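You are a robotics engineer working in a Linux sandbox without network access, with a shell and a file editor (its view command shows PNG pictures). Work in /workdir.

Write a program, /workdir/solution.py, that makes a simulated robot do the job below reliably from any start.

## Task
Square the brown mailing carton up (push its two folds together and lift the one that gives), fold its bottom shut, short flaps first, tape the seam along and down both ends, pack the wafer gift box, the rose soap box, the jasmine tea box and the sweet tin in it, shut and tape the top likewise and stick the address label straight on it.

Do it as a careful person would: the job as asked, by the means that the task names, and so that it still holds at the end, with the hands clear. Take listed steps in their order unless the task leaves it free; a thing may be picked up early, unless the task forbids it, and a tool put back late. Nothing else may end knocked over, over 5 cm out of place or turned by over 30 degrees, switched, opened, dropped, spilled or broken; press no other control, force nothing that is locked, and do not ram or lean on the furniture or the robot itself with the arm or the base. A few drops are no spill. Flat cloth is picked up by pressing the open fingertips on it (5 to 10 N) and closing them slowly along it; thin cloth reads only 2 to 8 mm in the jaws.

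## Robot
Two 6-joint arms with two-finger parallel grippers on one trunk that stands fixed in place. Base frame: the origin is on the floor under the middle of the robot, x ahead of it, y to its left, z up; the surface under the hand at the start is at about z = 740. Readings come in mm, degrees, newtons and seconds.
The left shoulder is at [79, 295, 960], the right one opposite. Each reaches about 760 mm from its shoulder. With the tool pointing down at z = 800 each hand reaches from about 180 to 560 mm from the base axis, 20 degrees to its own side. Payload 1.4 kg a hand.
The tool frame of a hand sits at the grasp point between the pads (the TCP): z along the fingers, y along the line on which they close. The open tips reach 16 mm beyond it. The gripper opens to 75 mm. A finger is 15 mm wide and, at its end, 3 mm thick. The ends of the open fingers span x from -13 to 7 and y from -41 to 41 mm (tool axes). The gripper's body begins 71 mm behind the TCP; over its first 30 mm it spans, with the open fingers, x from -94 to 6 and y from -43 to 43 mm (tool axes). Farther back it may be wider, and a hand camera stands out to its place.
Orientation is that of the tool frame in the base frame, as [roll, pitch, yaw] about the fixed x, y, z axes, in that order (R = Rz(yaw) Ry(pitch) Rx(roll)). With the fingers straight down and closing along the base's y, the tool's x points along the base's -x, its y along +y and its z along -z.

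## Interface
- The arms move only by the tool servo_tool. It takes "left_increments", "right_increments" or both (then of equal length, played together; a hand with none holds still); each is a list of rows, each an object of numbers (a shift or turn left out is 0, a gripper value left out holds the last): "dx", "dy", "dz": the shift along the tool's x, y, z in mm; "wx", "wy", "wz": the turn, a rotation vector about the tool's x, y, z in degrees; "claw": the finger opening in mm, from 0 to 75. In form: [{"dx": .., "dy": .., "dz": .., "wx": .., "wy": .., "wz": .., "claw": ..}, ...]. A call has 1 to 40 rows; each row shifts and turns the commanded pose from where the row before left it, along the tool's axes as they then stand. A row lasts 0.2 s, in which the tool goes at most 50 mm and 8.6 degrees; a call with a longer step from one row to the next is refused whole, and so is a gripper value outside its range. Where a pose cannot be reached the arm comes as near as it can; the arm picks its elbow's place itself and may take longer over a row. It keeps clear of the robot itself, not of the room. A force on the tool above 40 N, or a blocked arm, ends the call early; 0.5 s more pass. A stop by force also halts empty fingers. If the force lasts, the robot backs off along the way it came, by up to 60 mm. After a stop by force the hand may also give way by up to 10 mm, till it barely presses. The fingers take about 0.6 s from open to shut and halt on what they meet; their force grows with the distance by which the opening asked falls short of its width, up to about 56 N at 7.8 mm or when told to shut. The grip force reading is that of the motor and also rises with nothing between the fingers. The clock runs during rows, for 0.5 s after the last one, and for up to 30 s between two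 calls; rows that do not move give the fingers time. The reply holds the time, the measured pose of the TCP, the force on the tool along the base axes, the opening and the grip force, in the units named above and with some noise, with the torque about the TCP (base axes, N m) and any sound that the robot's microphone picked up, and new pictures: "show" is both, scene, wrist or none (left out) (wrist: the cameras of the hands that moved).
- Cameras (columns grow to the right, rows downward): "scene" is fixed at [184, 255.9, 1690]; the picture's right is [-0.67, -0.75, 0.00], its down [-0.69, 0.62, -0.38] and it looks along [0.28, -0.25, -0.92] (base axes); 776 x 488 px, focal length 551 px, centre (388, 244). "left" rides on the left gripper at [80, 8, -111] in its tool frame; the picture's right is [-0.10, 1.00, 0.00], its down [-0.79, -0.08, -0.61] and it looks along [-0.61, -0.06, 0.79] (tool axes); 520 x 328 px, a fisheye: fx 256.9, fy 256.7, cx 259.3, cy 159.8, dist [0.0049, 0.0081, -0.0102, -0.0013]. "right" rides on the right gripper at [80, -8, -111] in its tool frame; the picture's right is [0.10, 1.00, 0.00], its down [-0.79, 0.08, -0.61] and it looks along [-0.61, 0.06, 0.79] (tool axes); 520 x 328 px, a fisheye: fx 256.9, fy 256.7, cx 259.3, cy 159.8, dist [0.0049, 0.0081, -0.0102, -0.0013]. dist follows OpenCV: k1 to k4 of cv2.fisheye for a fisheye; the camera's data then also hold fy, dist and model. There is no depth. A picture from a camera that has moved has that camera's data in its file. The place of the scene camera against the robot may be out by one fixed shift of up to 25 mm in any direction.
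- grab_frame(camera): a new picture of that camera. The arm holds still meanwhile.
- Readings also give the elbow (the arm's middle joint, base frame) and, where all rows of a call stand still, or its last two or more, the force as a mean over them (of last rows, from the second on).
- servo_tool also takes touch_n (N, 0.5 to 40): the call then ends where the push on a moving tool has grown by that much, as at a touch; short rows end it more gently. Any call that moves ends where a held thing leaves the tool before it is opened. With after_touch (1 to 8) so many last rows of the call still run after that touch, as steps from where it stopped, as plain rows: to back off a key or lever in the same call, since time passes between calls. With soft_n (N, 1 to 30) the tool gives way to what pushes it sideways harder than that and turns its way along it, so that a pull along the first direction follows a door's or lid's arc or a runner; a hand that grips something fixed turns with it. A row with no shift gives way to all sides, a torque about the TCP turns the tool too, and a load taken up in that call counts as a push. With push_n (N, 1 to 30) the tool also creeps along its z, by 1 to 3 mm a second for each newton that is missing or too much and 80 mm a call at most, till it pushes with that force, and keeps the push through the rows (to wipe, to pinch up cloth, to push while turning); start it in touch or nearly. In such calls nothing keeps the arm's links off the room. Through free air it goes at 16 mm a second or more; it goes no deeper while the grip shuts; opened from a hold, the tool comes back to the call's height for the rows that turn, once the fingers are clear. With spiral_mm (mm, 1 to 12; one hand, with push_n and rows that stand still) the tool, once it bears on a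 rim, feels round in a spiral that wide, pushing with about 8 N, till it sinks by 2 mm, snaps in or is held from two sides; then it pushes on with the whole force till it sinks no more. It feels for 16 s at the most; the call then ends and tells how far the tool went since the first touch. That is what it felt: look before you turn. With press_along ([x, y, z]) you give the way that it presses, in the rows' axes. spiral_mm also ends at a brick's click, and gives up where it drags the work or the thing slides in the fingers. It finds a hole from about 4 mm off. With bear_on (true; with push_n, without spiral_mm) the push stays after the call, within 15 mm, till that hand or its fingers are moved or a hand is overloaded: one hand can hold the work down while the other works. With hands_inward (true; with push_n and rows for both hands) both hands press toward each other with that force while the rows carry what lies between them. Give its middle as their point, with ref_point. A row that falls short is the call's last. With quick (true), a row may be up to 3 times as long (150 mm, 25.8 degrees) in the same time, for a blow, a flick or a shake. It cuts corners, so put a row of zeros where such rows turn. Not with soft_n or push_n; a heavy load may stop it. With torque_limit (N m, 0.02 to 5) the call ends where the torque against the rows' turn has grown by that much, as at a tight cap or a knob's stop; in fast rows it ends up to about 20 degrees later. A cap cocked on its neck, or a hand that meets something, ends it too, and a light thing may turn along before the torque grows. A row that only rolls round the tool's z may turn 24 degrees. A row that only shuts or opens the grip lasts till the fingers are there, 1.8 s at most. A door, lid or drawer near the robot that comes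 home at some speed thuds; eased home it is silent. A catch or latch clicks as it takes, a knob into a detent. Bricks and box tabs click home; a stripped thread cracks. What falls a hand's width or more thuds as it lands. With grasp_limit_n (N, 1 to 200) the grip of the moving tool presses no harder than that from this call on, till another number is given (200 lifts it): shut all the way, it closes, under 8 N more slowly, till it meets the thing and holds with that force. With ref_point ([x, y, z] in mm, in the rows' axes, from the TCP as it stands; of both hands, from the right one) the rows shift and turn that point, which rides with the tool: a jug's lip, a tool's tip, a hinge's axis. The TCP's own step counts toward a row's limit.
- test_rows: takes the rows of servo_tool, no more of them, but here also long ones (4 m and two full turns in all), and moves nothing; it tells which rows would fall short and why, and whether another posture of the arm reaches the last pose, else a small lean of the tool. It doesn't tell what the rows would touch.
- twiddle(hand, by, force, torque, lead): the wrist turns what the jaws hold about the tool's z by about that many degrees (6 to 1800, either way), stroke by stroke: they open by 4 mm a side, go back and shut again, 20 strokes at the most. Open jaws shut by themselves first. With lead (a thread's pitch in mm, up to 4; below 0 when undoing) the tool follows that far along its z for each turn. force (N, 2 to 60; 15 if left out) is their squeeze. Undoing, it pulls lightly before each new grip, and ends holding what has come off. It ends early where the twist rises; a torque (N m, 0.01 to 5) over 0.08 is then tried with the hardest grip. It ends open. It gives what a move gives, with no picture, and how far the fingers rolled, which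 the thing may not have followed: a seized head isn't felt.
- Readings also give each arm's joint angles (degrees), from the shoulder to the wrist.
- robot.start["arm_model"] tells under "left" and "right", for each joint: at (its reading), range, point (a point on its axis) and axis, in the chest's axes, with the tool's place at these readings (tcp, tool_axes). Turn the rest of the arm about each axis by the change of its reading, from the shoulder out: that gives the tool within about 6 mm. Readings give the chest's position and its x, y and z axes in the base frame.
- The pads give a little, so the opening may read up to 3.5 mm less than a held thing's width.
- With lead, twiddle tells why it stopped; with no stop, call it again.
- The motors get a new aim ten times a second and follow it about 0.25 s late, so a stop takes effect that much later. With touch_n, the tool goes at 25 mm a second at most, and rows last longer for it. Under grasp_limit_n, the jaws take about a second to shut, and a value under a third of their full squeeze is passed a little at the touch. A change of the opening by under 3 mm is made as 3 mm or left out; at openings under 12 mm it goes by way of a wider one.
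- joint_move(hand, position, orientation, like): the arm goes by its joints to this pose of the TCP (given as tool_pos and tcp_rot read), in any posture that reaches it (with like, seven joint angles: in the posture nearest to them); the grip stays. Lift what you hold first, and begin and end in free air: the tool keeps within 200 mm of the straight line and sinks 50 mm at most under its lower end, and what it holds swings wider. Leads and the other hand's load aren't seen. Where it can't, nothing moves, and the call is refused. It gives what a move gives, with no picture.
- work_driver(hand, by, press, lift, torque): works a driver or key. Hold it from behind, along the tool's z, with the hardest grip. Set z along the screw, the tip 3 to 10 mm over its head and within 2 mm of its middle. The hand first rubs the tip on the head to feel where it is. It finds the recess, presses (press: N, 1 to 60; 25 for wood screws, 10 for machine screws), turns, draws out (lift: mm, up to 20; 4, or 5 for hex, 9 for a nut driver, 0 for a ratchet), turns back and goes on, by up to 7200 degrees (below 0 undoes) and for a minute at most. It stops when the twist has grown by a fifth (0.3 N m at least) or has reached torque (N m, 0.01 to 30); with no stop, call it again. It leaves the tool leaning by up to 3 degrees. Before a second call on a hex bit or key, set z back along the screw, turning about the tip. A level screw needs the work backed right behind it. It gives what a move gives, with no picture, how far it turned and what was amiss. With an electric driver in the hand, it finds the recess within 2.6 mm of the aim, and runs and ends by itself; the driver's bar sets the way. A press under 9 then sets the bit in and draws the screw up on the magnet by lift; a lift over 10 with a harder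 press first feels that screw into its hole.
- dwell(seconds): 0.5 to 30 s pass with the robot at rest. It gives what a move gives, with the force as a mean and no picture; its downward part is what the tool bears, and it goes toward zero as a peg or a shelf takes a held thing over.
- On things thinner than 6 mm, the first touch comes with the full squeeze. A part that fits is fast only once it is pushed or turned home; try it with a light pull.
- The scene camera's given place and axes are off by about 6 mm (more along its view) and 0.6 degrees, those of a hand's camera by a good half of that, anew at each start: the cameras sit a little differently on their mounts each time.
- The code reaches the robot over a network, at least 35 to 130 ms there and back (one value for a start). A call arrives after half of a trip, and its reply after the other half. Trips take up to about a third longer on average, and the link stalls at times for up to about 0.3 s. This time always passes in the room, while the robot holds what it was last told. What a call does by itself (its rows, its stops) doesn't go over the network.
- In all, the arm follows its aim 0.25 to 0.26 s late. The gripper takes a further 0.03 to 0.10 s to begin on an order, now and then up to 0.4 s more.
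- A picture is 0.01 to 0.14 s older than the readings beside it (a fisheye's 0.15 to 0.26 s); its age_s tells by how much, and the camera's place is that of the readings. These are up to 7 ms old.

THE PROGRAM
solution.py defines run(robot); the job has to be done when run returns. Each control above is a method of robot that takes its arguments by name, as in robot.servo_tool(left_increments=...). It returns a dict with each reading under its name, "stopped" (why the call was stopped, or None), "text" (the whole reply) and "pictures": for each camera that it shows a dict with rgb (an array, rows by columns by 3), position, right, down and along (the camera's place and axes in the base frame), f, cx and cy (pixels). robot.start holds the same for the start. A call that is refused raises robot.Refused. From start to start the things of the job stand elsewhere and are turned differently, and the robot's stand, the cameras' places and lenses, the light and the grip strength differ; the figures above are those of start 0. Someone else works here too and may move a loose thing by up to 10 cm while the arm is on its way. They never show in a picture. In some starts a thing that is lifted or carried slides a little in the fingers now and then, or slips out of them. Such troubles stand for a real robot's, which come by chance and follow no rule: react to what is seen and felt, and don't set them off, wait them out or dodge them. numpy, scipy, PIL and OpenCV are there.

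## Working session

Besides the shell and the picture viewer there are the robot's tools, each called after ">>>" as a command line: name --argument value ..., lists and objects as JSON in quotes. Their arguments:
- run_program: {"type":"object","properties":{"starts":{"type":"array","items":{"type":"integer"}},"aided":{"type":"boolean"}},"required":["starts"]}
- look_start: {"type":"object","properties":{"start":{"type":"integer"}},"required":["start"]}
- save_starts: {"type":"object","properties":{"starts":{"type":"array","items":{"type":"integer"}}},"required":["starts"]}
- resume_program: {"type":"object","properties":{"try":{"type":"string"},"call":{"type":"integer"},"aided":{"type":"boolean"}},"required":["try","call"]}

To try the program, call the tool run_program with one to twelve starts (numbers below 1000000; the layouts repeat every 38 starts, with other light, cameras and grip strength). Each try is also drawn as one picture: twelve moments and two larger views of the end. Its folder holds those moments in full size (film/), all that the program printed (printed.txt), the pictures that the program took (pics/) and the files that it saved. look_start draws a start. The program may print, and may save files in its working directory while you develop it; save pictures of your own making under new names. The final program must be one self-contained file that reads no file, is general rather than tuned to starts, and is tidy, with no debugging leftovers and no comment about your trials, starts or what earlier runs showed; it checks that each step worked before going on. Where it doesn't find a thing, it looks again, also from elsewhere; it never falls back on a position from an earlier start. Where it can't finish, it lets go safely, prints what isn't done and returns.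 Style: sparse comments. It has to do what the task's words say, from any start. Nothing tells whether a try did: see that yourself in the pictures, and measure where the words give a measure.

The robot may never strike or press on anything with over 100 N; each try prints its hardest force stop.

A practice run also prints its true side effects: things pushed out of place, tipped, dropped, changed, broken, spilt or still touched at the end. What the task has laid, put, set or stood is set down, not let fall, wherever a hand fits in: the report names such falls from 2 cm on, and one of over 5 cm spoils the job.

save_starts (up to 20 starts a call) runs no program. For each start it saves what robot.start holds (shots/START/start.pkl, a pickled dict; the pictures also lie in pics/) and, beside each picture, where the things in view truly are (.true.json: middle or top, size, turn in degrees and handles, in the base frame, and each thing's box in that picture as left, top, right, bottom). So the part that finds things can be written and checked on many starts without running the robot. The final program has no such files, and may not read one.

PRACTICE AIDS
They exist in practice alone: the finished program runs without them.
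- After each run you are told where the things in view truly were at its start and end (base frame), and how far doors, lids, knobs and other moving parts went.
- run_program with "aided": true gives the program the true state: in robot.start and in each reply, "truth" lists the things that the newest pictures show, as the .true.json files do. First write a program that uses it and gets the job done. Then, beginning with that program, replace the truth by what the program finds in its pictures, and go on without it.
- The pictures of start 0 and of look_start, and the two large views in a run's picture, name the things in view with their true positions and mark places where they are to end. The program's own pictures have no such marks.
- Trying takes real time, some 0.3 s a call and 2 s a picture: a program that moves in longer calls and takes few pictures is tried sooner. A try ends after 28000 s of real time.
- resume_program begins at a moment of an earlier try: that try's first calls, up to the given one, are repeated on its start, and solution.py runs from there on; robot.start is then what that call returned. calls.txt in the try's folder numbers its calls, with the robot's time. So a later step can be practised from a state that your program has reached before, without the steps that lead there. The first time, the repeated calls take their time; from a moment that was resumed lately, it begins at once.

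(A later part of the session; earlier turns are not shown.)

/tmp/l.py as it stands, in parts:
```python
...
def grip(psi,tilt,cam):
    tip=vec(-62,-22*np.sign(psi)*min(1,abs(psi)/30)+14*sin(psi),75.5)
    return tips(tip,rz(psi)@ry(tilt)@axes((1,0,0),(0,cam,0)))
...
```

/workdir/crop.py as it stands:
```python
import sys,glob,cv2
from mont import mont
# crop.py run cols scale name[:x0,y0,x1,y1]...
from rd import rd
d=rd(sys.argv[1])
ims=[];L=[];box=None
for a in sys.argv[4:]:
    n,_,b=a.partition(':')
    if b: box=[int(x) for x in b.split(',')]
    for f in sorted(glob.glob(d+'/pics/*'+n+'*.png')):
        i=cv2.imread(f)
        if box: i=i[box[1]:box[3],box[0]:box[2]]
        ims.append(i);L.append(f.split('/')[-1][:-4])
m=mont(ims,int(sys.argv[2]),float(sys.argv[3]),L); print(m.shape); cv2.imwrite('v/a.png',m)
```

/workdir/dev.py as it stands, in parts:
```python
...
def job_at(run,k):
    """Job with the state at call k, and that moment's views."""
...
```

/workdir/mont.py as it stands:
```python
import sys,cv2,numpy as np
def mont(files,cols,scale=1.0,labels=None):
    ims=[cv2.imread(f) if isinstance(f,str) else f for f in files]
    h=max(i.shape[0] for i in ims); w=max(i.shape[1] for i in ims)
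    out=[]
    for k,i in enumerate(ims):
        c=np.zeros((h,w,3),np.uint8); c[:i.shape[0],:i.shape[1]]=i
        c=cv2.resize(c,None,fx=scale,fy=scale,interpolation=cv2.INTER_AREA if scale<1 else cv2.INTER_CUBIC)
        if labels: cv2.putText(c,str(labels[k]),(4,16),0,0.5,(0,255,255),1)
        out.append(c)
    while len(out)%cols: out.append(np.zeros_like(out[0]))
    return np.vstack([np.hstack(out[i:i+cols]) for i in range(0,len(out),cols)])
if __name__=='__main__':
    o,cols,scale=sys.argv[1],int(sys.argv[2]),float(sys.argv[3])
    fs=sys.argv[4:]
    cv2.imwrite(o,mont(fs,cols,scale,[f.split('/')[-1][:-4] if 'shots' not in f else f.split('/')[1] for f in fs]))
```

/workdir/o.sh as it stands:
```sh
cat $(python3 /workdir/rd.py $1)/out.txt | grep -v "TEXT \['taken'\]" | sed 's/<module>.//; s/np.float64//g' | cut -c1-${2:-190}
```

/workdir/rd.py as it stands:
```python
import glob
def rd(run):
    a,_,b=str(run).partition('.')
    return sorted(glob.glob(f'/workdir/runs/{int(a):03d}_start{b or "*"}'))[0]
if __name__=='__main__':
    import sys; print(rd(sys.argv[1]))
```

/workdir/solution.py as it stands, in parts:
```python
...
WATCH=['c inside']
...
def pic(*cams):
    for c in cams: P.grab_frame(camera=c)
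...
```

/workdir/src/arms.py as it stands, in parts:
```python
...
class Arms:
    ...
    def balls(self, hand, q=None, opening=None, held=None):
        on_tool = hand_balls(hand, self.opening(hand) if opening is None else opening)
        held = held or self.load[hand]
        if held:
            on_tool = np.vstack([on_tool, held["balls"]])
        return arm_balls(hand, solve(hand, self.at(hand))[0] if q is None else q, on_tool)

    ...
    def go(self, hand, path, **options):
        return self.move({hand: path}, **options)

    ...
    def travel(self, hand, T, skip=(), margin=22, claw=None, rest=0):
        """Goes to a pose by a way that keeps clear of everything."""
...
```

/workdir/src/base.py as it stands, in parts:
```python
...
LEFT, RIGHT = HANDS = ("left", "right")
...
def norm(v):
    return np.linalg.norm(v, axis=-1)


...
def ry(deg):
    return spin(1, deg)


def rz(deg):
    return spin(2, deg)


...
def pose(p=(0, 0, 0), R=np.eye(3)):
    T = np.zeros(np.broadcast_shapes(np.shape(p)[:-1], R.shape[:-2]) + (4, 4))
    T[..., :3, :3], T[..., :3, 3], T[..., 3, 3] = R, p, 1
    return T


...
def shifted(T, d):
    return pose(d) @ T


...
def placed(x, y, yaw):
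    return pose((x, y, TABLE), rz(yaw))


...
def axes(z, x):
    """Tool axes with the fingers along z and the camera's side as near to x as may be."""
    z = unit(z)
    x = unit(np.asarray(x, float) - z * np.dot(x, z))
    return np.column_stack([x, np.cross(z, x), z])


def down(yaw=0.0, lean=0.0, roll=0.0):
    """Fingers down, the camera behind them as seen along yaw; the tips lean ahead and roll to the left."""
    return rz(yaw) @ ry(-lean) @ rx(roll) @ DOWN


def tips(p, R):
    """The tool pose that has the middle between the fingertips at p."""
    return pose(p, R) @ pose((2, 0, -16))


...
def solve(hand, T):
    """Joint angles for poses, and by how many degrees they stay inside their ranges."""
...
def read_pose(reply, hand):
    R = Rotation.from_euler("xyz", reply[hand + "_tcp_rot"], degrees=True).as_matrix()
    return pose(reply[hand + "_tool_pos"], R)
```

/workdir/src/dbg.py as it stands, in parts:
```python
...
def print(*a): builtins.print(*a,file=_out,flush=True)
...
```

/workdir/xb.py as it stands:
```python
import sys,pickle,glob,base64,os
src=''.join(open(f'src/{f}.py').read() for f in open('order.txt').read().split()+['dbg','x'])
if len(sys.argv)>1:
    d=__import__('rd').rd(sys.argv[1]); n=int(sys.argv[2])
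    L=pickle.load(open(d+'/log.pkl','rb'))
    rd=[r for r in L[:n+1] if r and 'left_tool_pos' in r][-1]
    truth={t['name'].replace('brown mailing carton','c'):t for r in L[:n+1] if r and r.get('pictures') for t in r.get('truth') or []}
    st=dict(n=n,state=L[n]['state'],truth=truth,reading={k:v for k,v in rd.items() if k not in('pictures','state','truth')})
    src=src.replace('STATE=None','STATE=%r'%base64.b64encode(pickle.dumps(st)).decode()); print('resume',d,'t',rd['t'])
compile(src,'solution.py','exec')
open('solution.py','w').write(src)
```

```bash
cd /workdir && sh o.sh 54 | sed 's/T .*address/T/' | grep -v '^  File\|^    [~a-zA-SU-Z^]' | tail -40; python3 crop.py 54 3 1.2 _right:110,0,410,240
```

```text
((17.169237461033518), 30)
#58 _run_code/l t 76.7 [361 277 970] e [-4  6 -3] F [-2.3  0.3 -1.7] op 0.4
((9.260444108997035), 1)
#59 travel r t 79.2 [ 441 -162  799] e [-8  3  4] F [-4.4  0.7  0.2] op 74.9
#60 travel l t 81.8 [355 -48 874] e [-3  0  0] F [-2.6  7.5  0.3] op 0.4
#61 _run_code/l t 84.6 [354 -47 816] e [-4  1  1] F [-0.6  0.4  0.7] op 0.4
    T  [383 -28 789] -60.0 41;
#63 _run_code/l t 86.7 [354 -48 792] e [-4  0  2] F [-0.7  0.9  0.9] op 0.4
    T  [389 -26 777] -60.0 25;
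#65 _run_code/l t 88.4 [353 -47 776] e [-4  1  1] F [-0.7  2.1  1. ] op 0.4
    T  [390 -24 769] -60.0 7;
#67 _run_code/l t 90.3 [362 -44 775] e [-3  0 -5] F [ 0.4 -1.1 -0.7] op 0.4
    T  [397 -21 770] -60.0 0;
#69 _run_code/l t 91.2 [362 -44 775] e [-3  0  1] F [-0.4 -1.7  0.1] op 0.4
  TEXT ['left hand out of reach, approached as far as the arm can: row 1 (row 1: the arm would meet the other arm; short by 4.0 mm and 0.0 degrees)']
Traceback (most recent call last):
<run_path>.Trouble: a pose was out of reach

=== end at call 69
(576, 1080, 3)
```

View /workdir/v/a.png

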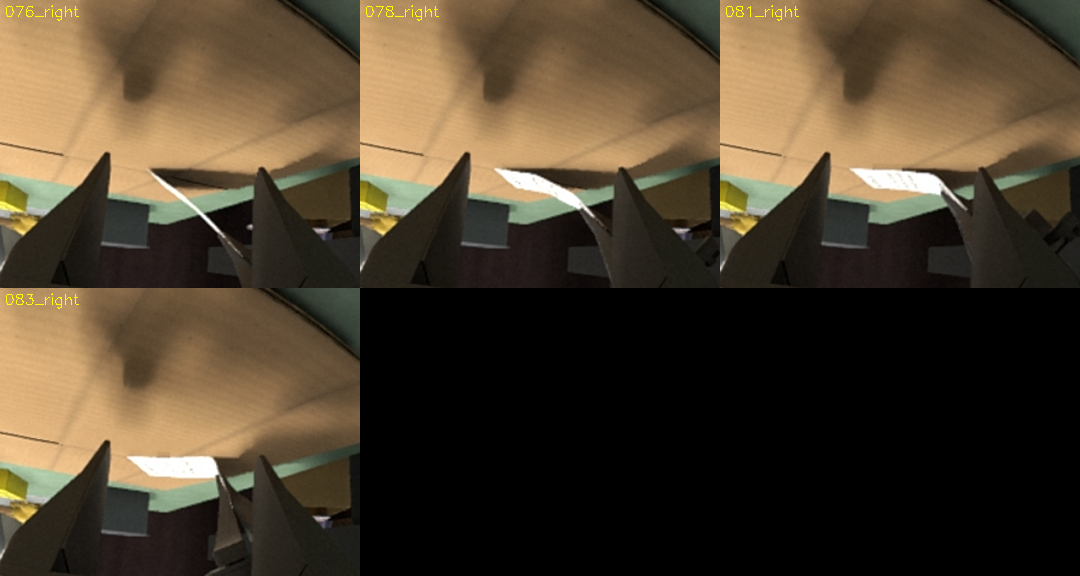

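```bash
cd /workdir && cat > src/x.py <<'E'
def main(j):
    WATCH[:]=['address label','c inside']
    a=j.arms
    def g(x=0,z=0,tilt=45,d=14): return S@pose((x-38,0,13+z),ry(tilt))@tips((-d,0,0),axes((1,0,0),(0,1,0)))
    S=placed(410,-20,30)
    a.go(RIGHT,shifted(a.aim[RIGHT],(10,-30,10)))
    for z,t in ((20,55),(0,55),(-8,55),(20,55),(0,45)):
        a.go(LEFT,g(0,z,t),speed=40,rest=3); pic('right')
    a.grip(LEFT,12); pic('right')
    a.go(LEFT,g(-35,15),speed=40); pic('right')
    a.go(LEFT,g(-40,70)); pic('right','left')
    a.go(LEFT,a.aim[LEFT])
E
python3 xb.py 54 67 && python3 dry.py 6
```

```text
resume /workdir/runs/054_start6 t 90.3
=== end at call 86
spot [420. -50.]
['#86 <module>/dry l t 104.1 [320 -68 839] e [-3  0 -5] F [ 0.4 -1.1 -0.7] op 12.0']
```

>>> resume_program --try "054_start6" --call 67 --aided true

```text
start 6: the program ran to its end; ended at 91 s after 1 calls; force stops 0; side effects: pc label is still touched; picture: runs/055_start6/film.png
truly, at the start (base frame, mm): brown mailing carton middle [457.0, 31.0, 742.0], turned -99.0 degrees; wafer gift box middle [629.0, 241.0, 757.0], turned 99.0 degrees; brown mailing carton inside top [413.0, 38.0, 818.0], turned -99.0 degrees; rose soap box middle [648.0, -42.0, 755.0], turned 106.0 degrees; jasmine tea box middle [652.0, 75.0, 759.0], turned -7.0 degrees; sweet tin middle [621.0, -165.0, 757.0], turned -126.0 degrees; address label middle [407.0, 268.0, 815.0], turned -96.0 degrees; red tape gun middle [514.0, -357.0, 769.0], turned 20.0 degrees; label feeder middle [433.0, 266.0, 777.0], turned -96.0 degrees; brown mailing carton right bottom flap middle [344.0, -133.0, 744.0], turned to -0.0 degrees (shut 90.0, open 0.0); brown mailing carton right wall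 middle [428.0, -147.0, 744.0], turned to 2.0 degrees (shut 90.0, open 0.0); brown mailing carton back bottom flap middle [345.0, -103.0, 751.0], turned to 0.0 degrees (shut 90.0, open 0.0); brown mailing carton back wall middle [433.0, -117.0, 751.0], turned to 178.0 degrees (shut 90.0, open 0.0)
truly, at the end (base frame, mm): brown mailing carton middle [475.0, 19.0, 742.0], turned -100.0 degrees; wafer gift box middle [629.0, 241.0, 757.0], turned 99.0 degrees; brown mailing carton inside top [431.0, 27.0, 818.0], turned -100.0 degrees; rose soap box middle [648.0, -42.0, 755.0], turned 106.0 degrees; jasmine tea box middle [652.0, 75.0, 759.0], turned -7.0 degrees; sweet tin middle [621.0, -165.0, 757.0], turned -126.0 degrees; address label middle [397.0, -21.0, 770.0], turned -60.0 degrees; brown mailing carton right wall middle [444.0, -159.0, 744.0], turned to 2.0 degrees (shut 90.0, open 0.0); brown mailing carton back wall middle [449.0, -129.0, 751.0], turned to 178.0 degrees (shut 90.0, open 0.0); brown mailing carton back bottom flap middle [361.0, -114.0, 751.0], turned to 0.2 degrees (shut 90.0, open 0.0); brown mailing carton front bottom flap middle [387.0, 34.0, 742.0], turned to 0.0 degrees (shut 90.0, open 0.0); brown mailing carton right top flap middle [527.0, -173.0, 744.0], turned to -0.0 degrees (shut 90.0, open 0.0); brown mailing carton back top flap middle [536.0, -144.0, 751.0], turned to 0.0 degrees (shut 90.0, open 0.0); brown mailing carton right bottom flap middle [360.0, -144.0, 744.0], turned to -0.0 degrees (shut 90.0, open 0.0); brown mailing carton left bottom flap middle [396.0, 63.0, 748.0], turned to 0.0 degrees (shut 90.0, open 0.0); brown mailing carton left wall middle [480.0, 49.0, 748.0], turned to 2.0 degrees (shut 90.0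, open 0.0)
truly, parts that move: brown mailing carton right bottom flap turns from 90 (shut) to 0 (open) degrees: -0 at the start, -0 to -0 on the way, -0 at the end; brown mailing carton right wall turns from 90 (shut) to 0 (open) degrees: 2 at the start, 2 to 2 on the way, 2 at the end; brown mailing carton back bottom flap turns from 90 (shut) to 0 (open) degrees: 0 at the start, 0 to 0.2 on the way, 0.2 at the end; brown mailing carton back wall turns from 90 (shut) to 0 (open) degrees: 178 at the start, 178 to 178 on the way, 178 at the end; brown mailing carton left bottom flap turns from 90 (shut) to 0 (open) degrees: 0 at the start, 0 to 0 on the way, 0 at the end; brown mailing carton front bottom flap turns from 90 (shut) to 0 (open) degrees: 0 at the start, 0 to 0 on the way, 0 at the end; brown mailing carton left wall turns from 90 (shut) to 0 (open) degrees: 2 at the start, 2 to 2 on the way, 2 at the end; brown mailing carton left top flap turns from 90 (shut) to 0 (open) degrees: 0 at the start, 0 to 0 on the way, 0 at the end
```

```bash
cd /workdir && sh o.sh 55 | sed 's/T .*c inside/T/' | grep -v '^  File\|^    [~a-zA-SU-Z^]' | tail -40; python3 crop.py 55 4 1.2 _right:170,90,390,220
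```

```text
#68 _run_code/r t 91.2 [ 444 -164  800] e [-15  30  -5] F [-1.5  0.3  0.3] op 74.9
  TEXT ['right hand out of reach, approached as far as the arm can: row 1 (row 1: the arm would meet the other arm; short by 30.0 mm and 0.0 degrees)']
Traceback (most recent call last):
<run_path>.Trouble: a pose was out of reach

=== end at call 68Traceback (most recent call last):
  File "/workdir/crop.py", line 14, in <module>
    m=mont(ims,int(sys.argv[2]),float(sys.argv[3]),L); print(m.shape); cv2.imwrite('v/a.png',m)
  File "/workdir/mont.py", line 4, in mont
    h=max(i.shape[0] for i in ims); w=max(i.shape[1] for i in ims)
ValueError: max() iterable argument is empty
```

```bash
cd /workdir && python3 - <<'E'
from dev import *
j,v=job_at('54',67); a=j.arms
B={h:a.balls(h,solve(h,read_pose(a.reading,h))[0]) for h in HANDS}
d=norm(B[LEFT][0][:,None]-B[RIGHT][0][None])-B[LEFT][1][:,None]-B[RIGHT][1]
for f in np.argsort(d.ravel())[:5]:
    i,k=np.unravel_index(f,d.shape); print(i,k,d[i,k].round(),B[LEFT][0][i],B[RIGHT][0][k])
E
```

```text
25 7 4.0 [ 358.3 -168.8  929.7] [ 393.8 -151.7  890.5]
25 9 5.0 [ 358.3 -168.8  929.7] [ 417.7 -163.8  905.8]
9 7 14.0 [ 387.4 -109.1  859.7] [ 393.8 -151.7  890.5]
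9 5 20.0 [ 387.4 -109.1  859.7] [ 397.7 -161.9  852.4]
19 5 20.0 [ 354.2 -131.2  841.1] [ 397.7 -161.9  852.4]
```

```bash
cd /workdir && cat > src/x.py <<'E'
def main(j):
    WATCH[:]=['address label','c inside']
    a=j.arms
    def g(x=0,z=0,tilt=45,d=14): return S@pose((x-38,0,13+z),ry(tilt))@tips((-d,0,0),axes((1,0,0),(0,1,0)))
    S=placed(410,-20,30)
    a.travel(RIGHT,S@pose((0,0,0),rz(20))@pose((0,-175,60),down(90,40)),claw=75)
    a.travel(LEFT,g(0,100))
    for z,t in ((0,55),(20,55),(-8,55),(20,55),(0,45)):
        a.go(LEFT,g(0,z,t),speed=40,rest=3); pic('right')
    a.grip(LEFT,12); pic('right')
    a.go(LEFT,g(-35,15),speed=40); pic('right')
    a.go(LEFT,g(-40,70)); pic('right','left')
    a.go(LEFT,a.aim[LEFT])
E
python3 xb.py 54 58 && python3 dry.py 6
```

```text
resume /workdir/runs/054_start6 t 76.7
Traceback (most recent call last):
  File "solution.py", line 1666, in run
    try: main(j)
         ~~~~^^^
  File "solution.py", line 1720, in main
    a.travel(RIGHT,S@pose((0,0,0),rz(20))@pose((0,-175,60),down(90,40)),claw=75)
    ~~~~~~~~^^^^^^^^^^^^^^^^^^^^^^^^^^^^^^^^^^^^^^^^^^^^^^^^^^^^^^^^^^^^^^^^^^^^
  File "solution.py", line 636, in travel
    raise Trouble("the %s hand cannot reach its place" % hand)
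Trouble: the right hand cannot reach its place

=== end at call 58
spot [420. -50.]
[]
```

```bash
cd /workdir && sed -i 's/a.travel(RIGHT,S@pose((0,0,0),rz(20)).*/a.travel(RIGHT,S@pose((0,0,0),rz(-5))@pose((25,-195,60),down(85,40)),claw=75); print(a.ease(LEFT,[g(0,0,55),g(-35,15)],("table","flat carton")))/' src/x.py && python3 xb.py 54 58 && python3 dry.py 6
```

```text
resume /workdir/runs/054_start6 t 76.7
3.4944930938043015
=== end at call 78
spot [420. -50.]
['#78 <module>/dry l t 97.1 [318 -65 839] e [-5  3 -5] F [-2.3  0.3 -1.7] op 12.0']
```

>>> resume_program --try "054_start6" --call 58 --aided true

```text
start 6: the program ran to its end; ended at 99 s after 20 calls; force stops 0; side effects: pc label is still touched; picture: runs/056_start6/film.png
truly, at the start (base frame, mm): brown mailing carton middle [457.0, 31.0, 742.0], turned -99.0 degrees; wafer gift box middle [629.0, 241.0, 757.0], turned 99.0 degrees; brown mailing carton inside top [413.0, 38.0, 818.0], turned -99.0 degrees; rose soap box middle [648.0, -42.0, 755.0], turned 106.0 degrees; jasmine tea box middle [652.0, 75.0, 759.0], turned -7.0 degrees; sweet tin middle [621.0, -165.0, 757.0], turned -126.0 degrees; address label middle [407.0, 268.0, 815.0], turned -96.0 degrees; red tape gun middle [514.0, -357.0, 769.0], turned 20.0 degrees; label feeder middle [433.0, 266.0, 777.0], turned -96.0 degrees; brown mailing carton right bottom flap middle [344.0, -133.0, 744.0], turned to -0.0 degrees (shut 90.0, open 0.0); brown mailing carton right wall middle [428.0, -147.0, 744.0], turned to 2.0 degrees (shut 90.0, open 0.0); brown mailing carton back bottom flap middle [345.0, -103.0, 751.0], turned to 0.0 degrees (shut 90.0, open 0.0); brown mailing carton back wall middle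 [433.0, -117.0, 751.0], turned to 178.0 degrees (shut 90.0, open 0.0)
truly, at the end (base frame, mm): brown mailing carton middle [379.0, -5.0, 742.0], turned -84.0 degrees; wafer gift box middle [629.0, 241.0, 757.0], turned 99.0 degrees; brown mailing carton inside top [334.0, -9.0, 818.0], turned -84.0 degrees; rose soap box middle [648.0, -42.0, 755.0], turned 106.0 degrees; jasmine tea box middle [652.0, 75.0, 759.0], turned -7.0 degrees; sweet tin middle [621.0, -165.0, 757.0], turned -126.0 degrees; address label middle [339.0, -45.0, 801.0], turned -38.0 degrees; brown mailing carton right top flap middle [481.0, -176.0, 744.0], turned to -0.0 degrees (shut 90.0, open 0.0); brown mailing carton back top flap middle [482.0, -146.0, 751.0], turned to 0.0 degrees (shut 90.0, open 0.0); brown mailing carton front bottom flap middle [290.0, -14.0, 742.0], turned to 0.1 degrees (shut 90.0, open 0.0); brown mailing carton left bottom flap middle [291.0, 17.0, 748.0], turned to 0.0 degrees (shut 90.0, open 0.0); brown mailing carton right wall middle [396.0, -184.0, 744.0], turned to 2.0 degrees (shut 90.0, open 0.0); brown mailing carton back wall middle [393.0, -154.0, 751.0], turned to 178.0 degrees (shut 90.0, open 0.0); brown mailing carton left wall middle [376.0, 25.0, 748.0], turned to 2.0 degrees (shut 90.0, open 0.0); brown mailing carton back bottom flap middle [305.0, -163.0, 751.0], turned to 0.4 degrees (shut 90.0, open 0.0); brown mailing carton right bottom flap middle [312.0, -192.0, 744.0], turned to -0.0 degrees (shut 90.0, open 0.0)
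truly, parts that move: brown mailing carton right bottom flap turns from 90 (shut) to 0 (open) degrees: -0 at the start, -0 to -0 on the way, -0 at the end; brown mailing carton right wall turns from 90 (shut) to 0 (open) degrees: 2 at the start, 2 to 2 on the way, 2 at the end; brown mailing carton back bottom flap turns from 90 (shut) to 0 (open) degrees: 0 at the start, 0 to 0.4 on the way, 0.4 at the end; brown mailing carton back wall turns from 90 (shut) to 0 (open) degrees: 178 at the start, 178 to 178 on the way, 178 at the end; brown mailing carton left bottom flap turns from 90 (shut) to 0 (open) degrees: 0 at the start, 0 to 0 on the way, 0 at the end; brown mailing carton front bottom flap turns from 90 (shut) to 0 (open) degrees: 0 at the start, 0 to 0.1 on the way, 0.1 at the end; brown mailing carton left wall turns from 90 (shut) to 0 (open) degrees: 2 at the start, 2 to 2 on the way, 2 at the end; brown mailing carton left top flap turns from 90 (shut) to 0 (open) degrees: 0 at the start, 0 to 0 on the way, 0 at the end
```

```bash
cd /workdir && sh o.sh 56 | sed 's/T .*c inside/T/' | grep -v '^  File\|^    [~a-zA-SU-Z^]' | tail -40; python3 crop.py 56 4 1.2 _right:170,90,390,220
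```

```text
#59 travel r t 79.2 [ 509 -182  801] e [-6  4  1] F [-5.2  0.8 -0.3] op 74.9
3.87190393400963
#60 travel l t 81.7 [355 -47 873] e [-3  1 -2] F [-2.5  7.3 -1.2] op 0.4
#61 _run_code/l t 85.5 [357 -46 780] e [-4 -1  2] F [-0.7  0.2  0.8] op 0.4
    T [428  24 819] -100.0 ; address  [392 -24 772] -60.0 11;
#63 _run_code/l t 87.4 [357 -45 792] e [-4  1 -5] F [ 0.3 -0.8 -0.9] op 0.4
    T [424  23 819] -100.0 ; address  [391 -23 778] -60.0 30;
#65 _run_code/l t 89.5 [358 -47 772] e [-3 -1  3] F [-0.1 -0.9  1.1] op 0.4
    T [425  23 818] -100.0 ; address  [394 -23 768] -60.0 0;
#67 _run_code/l t 91.6 [358 -45 790] e [-3  1 -7] F [ 0.2  0.3 -1.1] op 0.4
    T [421  22 820] -100.0 ; address  [392 -23 777] -60.0 27;
#69 _run_code/l t 93.6 [354 -48 776] e [-3  0  1] F [-0.1  0.6  0.2] op 0.4
    T [425  23 819] -100.0 ; address  [392 -25 769] -60.0 9;
#71 grip l t 94.7 [355 -48 775] e [-3  0  1] F [-0.2 -0.1  0.4] op 12.2
    T [422  23 818] -99.0 ; address  [389 -26 766] -59.0 6;
#73 _run_code/l t 96.4 [326 -64 789] e [-2  2  0] F [ 0.4  1.8 -0.4] op 12.2
    T [383  13 818] -93.0 ; address  [357 -37 773] -53.0 31;
#75 _run_code/l t 97.5 [322 -64 839] e [-1  4 -5] F [ 0.6 -3.8  0. ] op 12.2
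    T bbf=0 btf=0 bw=178 fbf=0 lbf=0 lw=2 rbf=0 rtf=0 rw=2 address  [337 -45 798] -44.0 58;
    T [334  -9 818] -84.0 ; address  [337 -44 799] -45.0 56;
#78 _run_code/l t 98.6 [322 -64 840] e [-1  4 -4] F [-0.2  1.7 -0.1] op 12.2
=== end at call 78
(312, 1056, 3)
```

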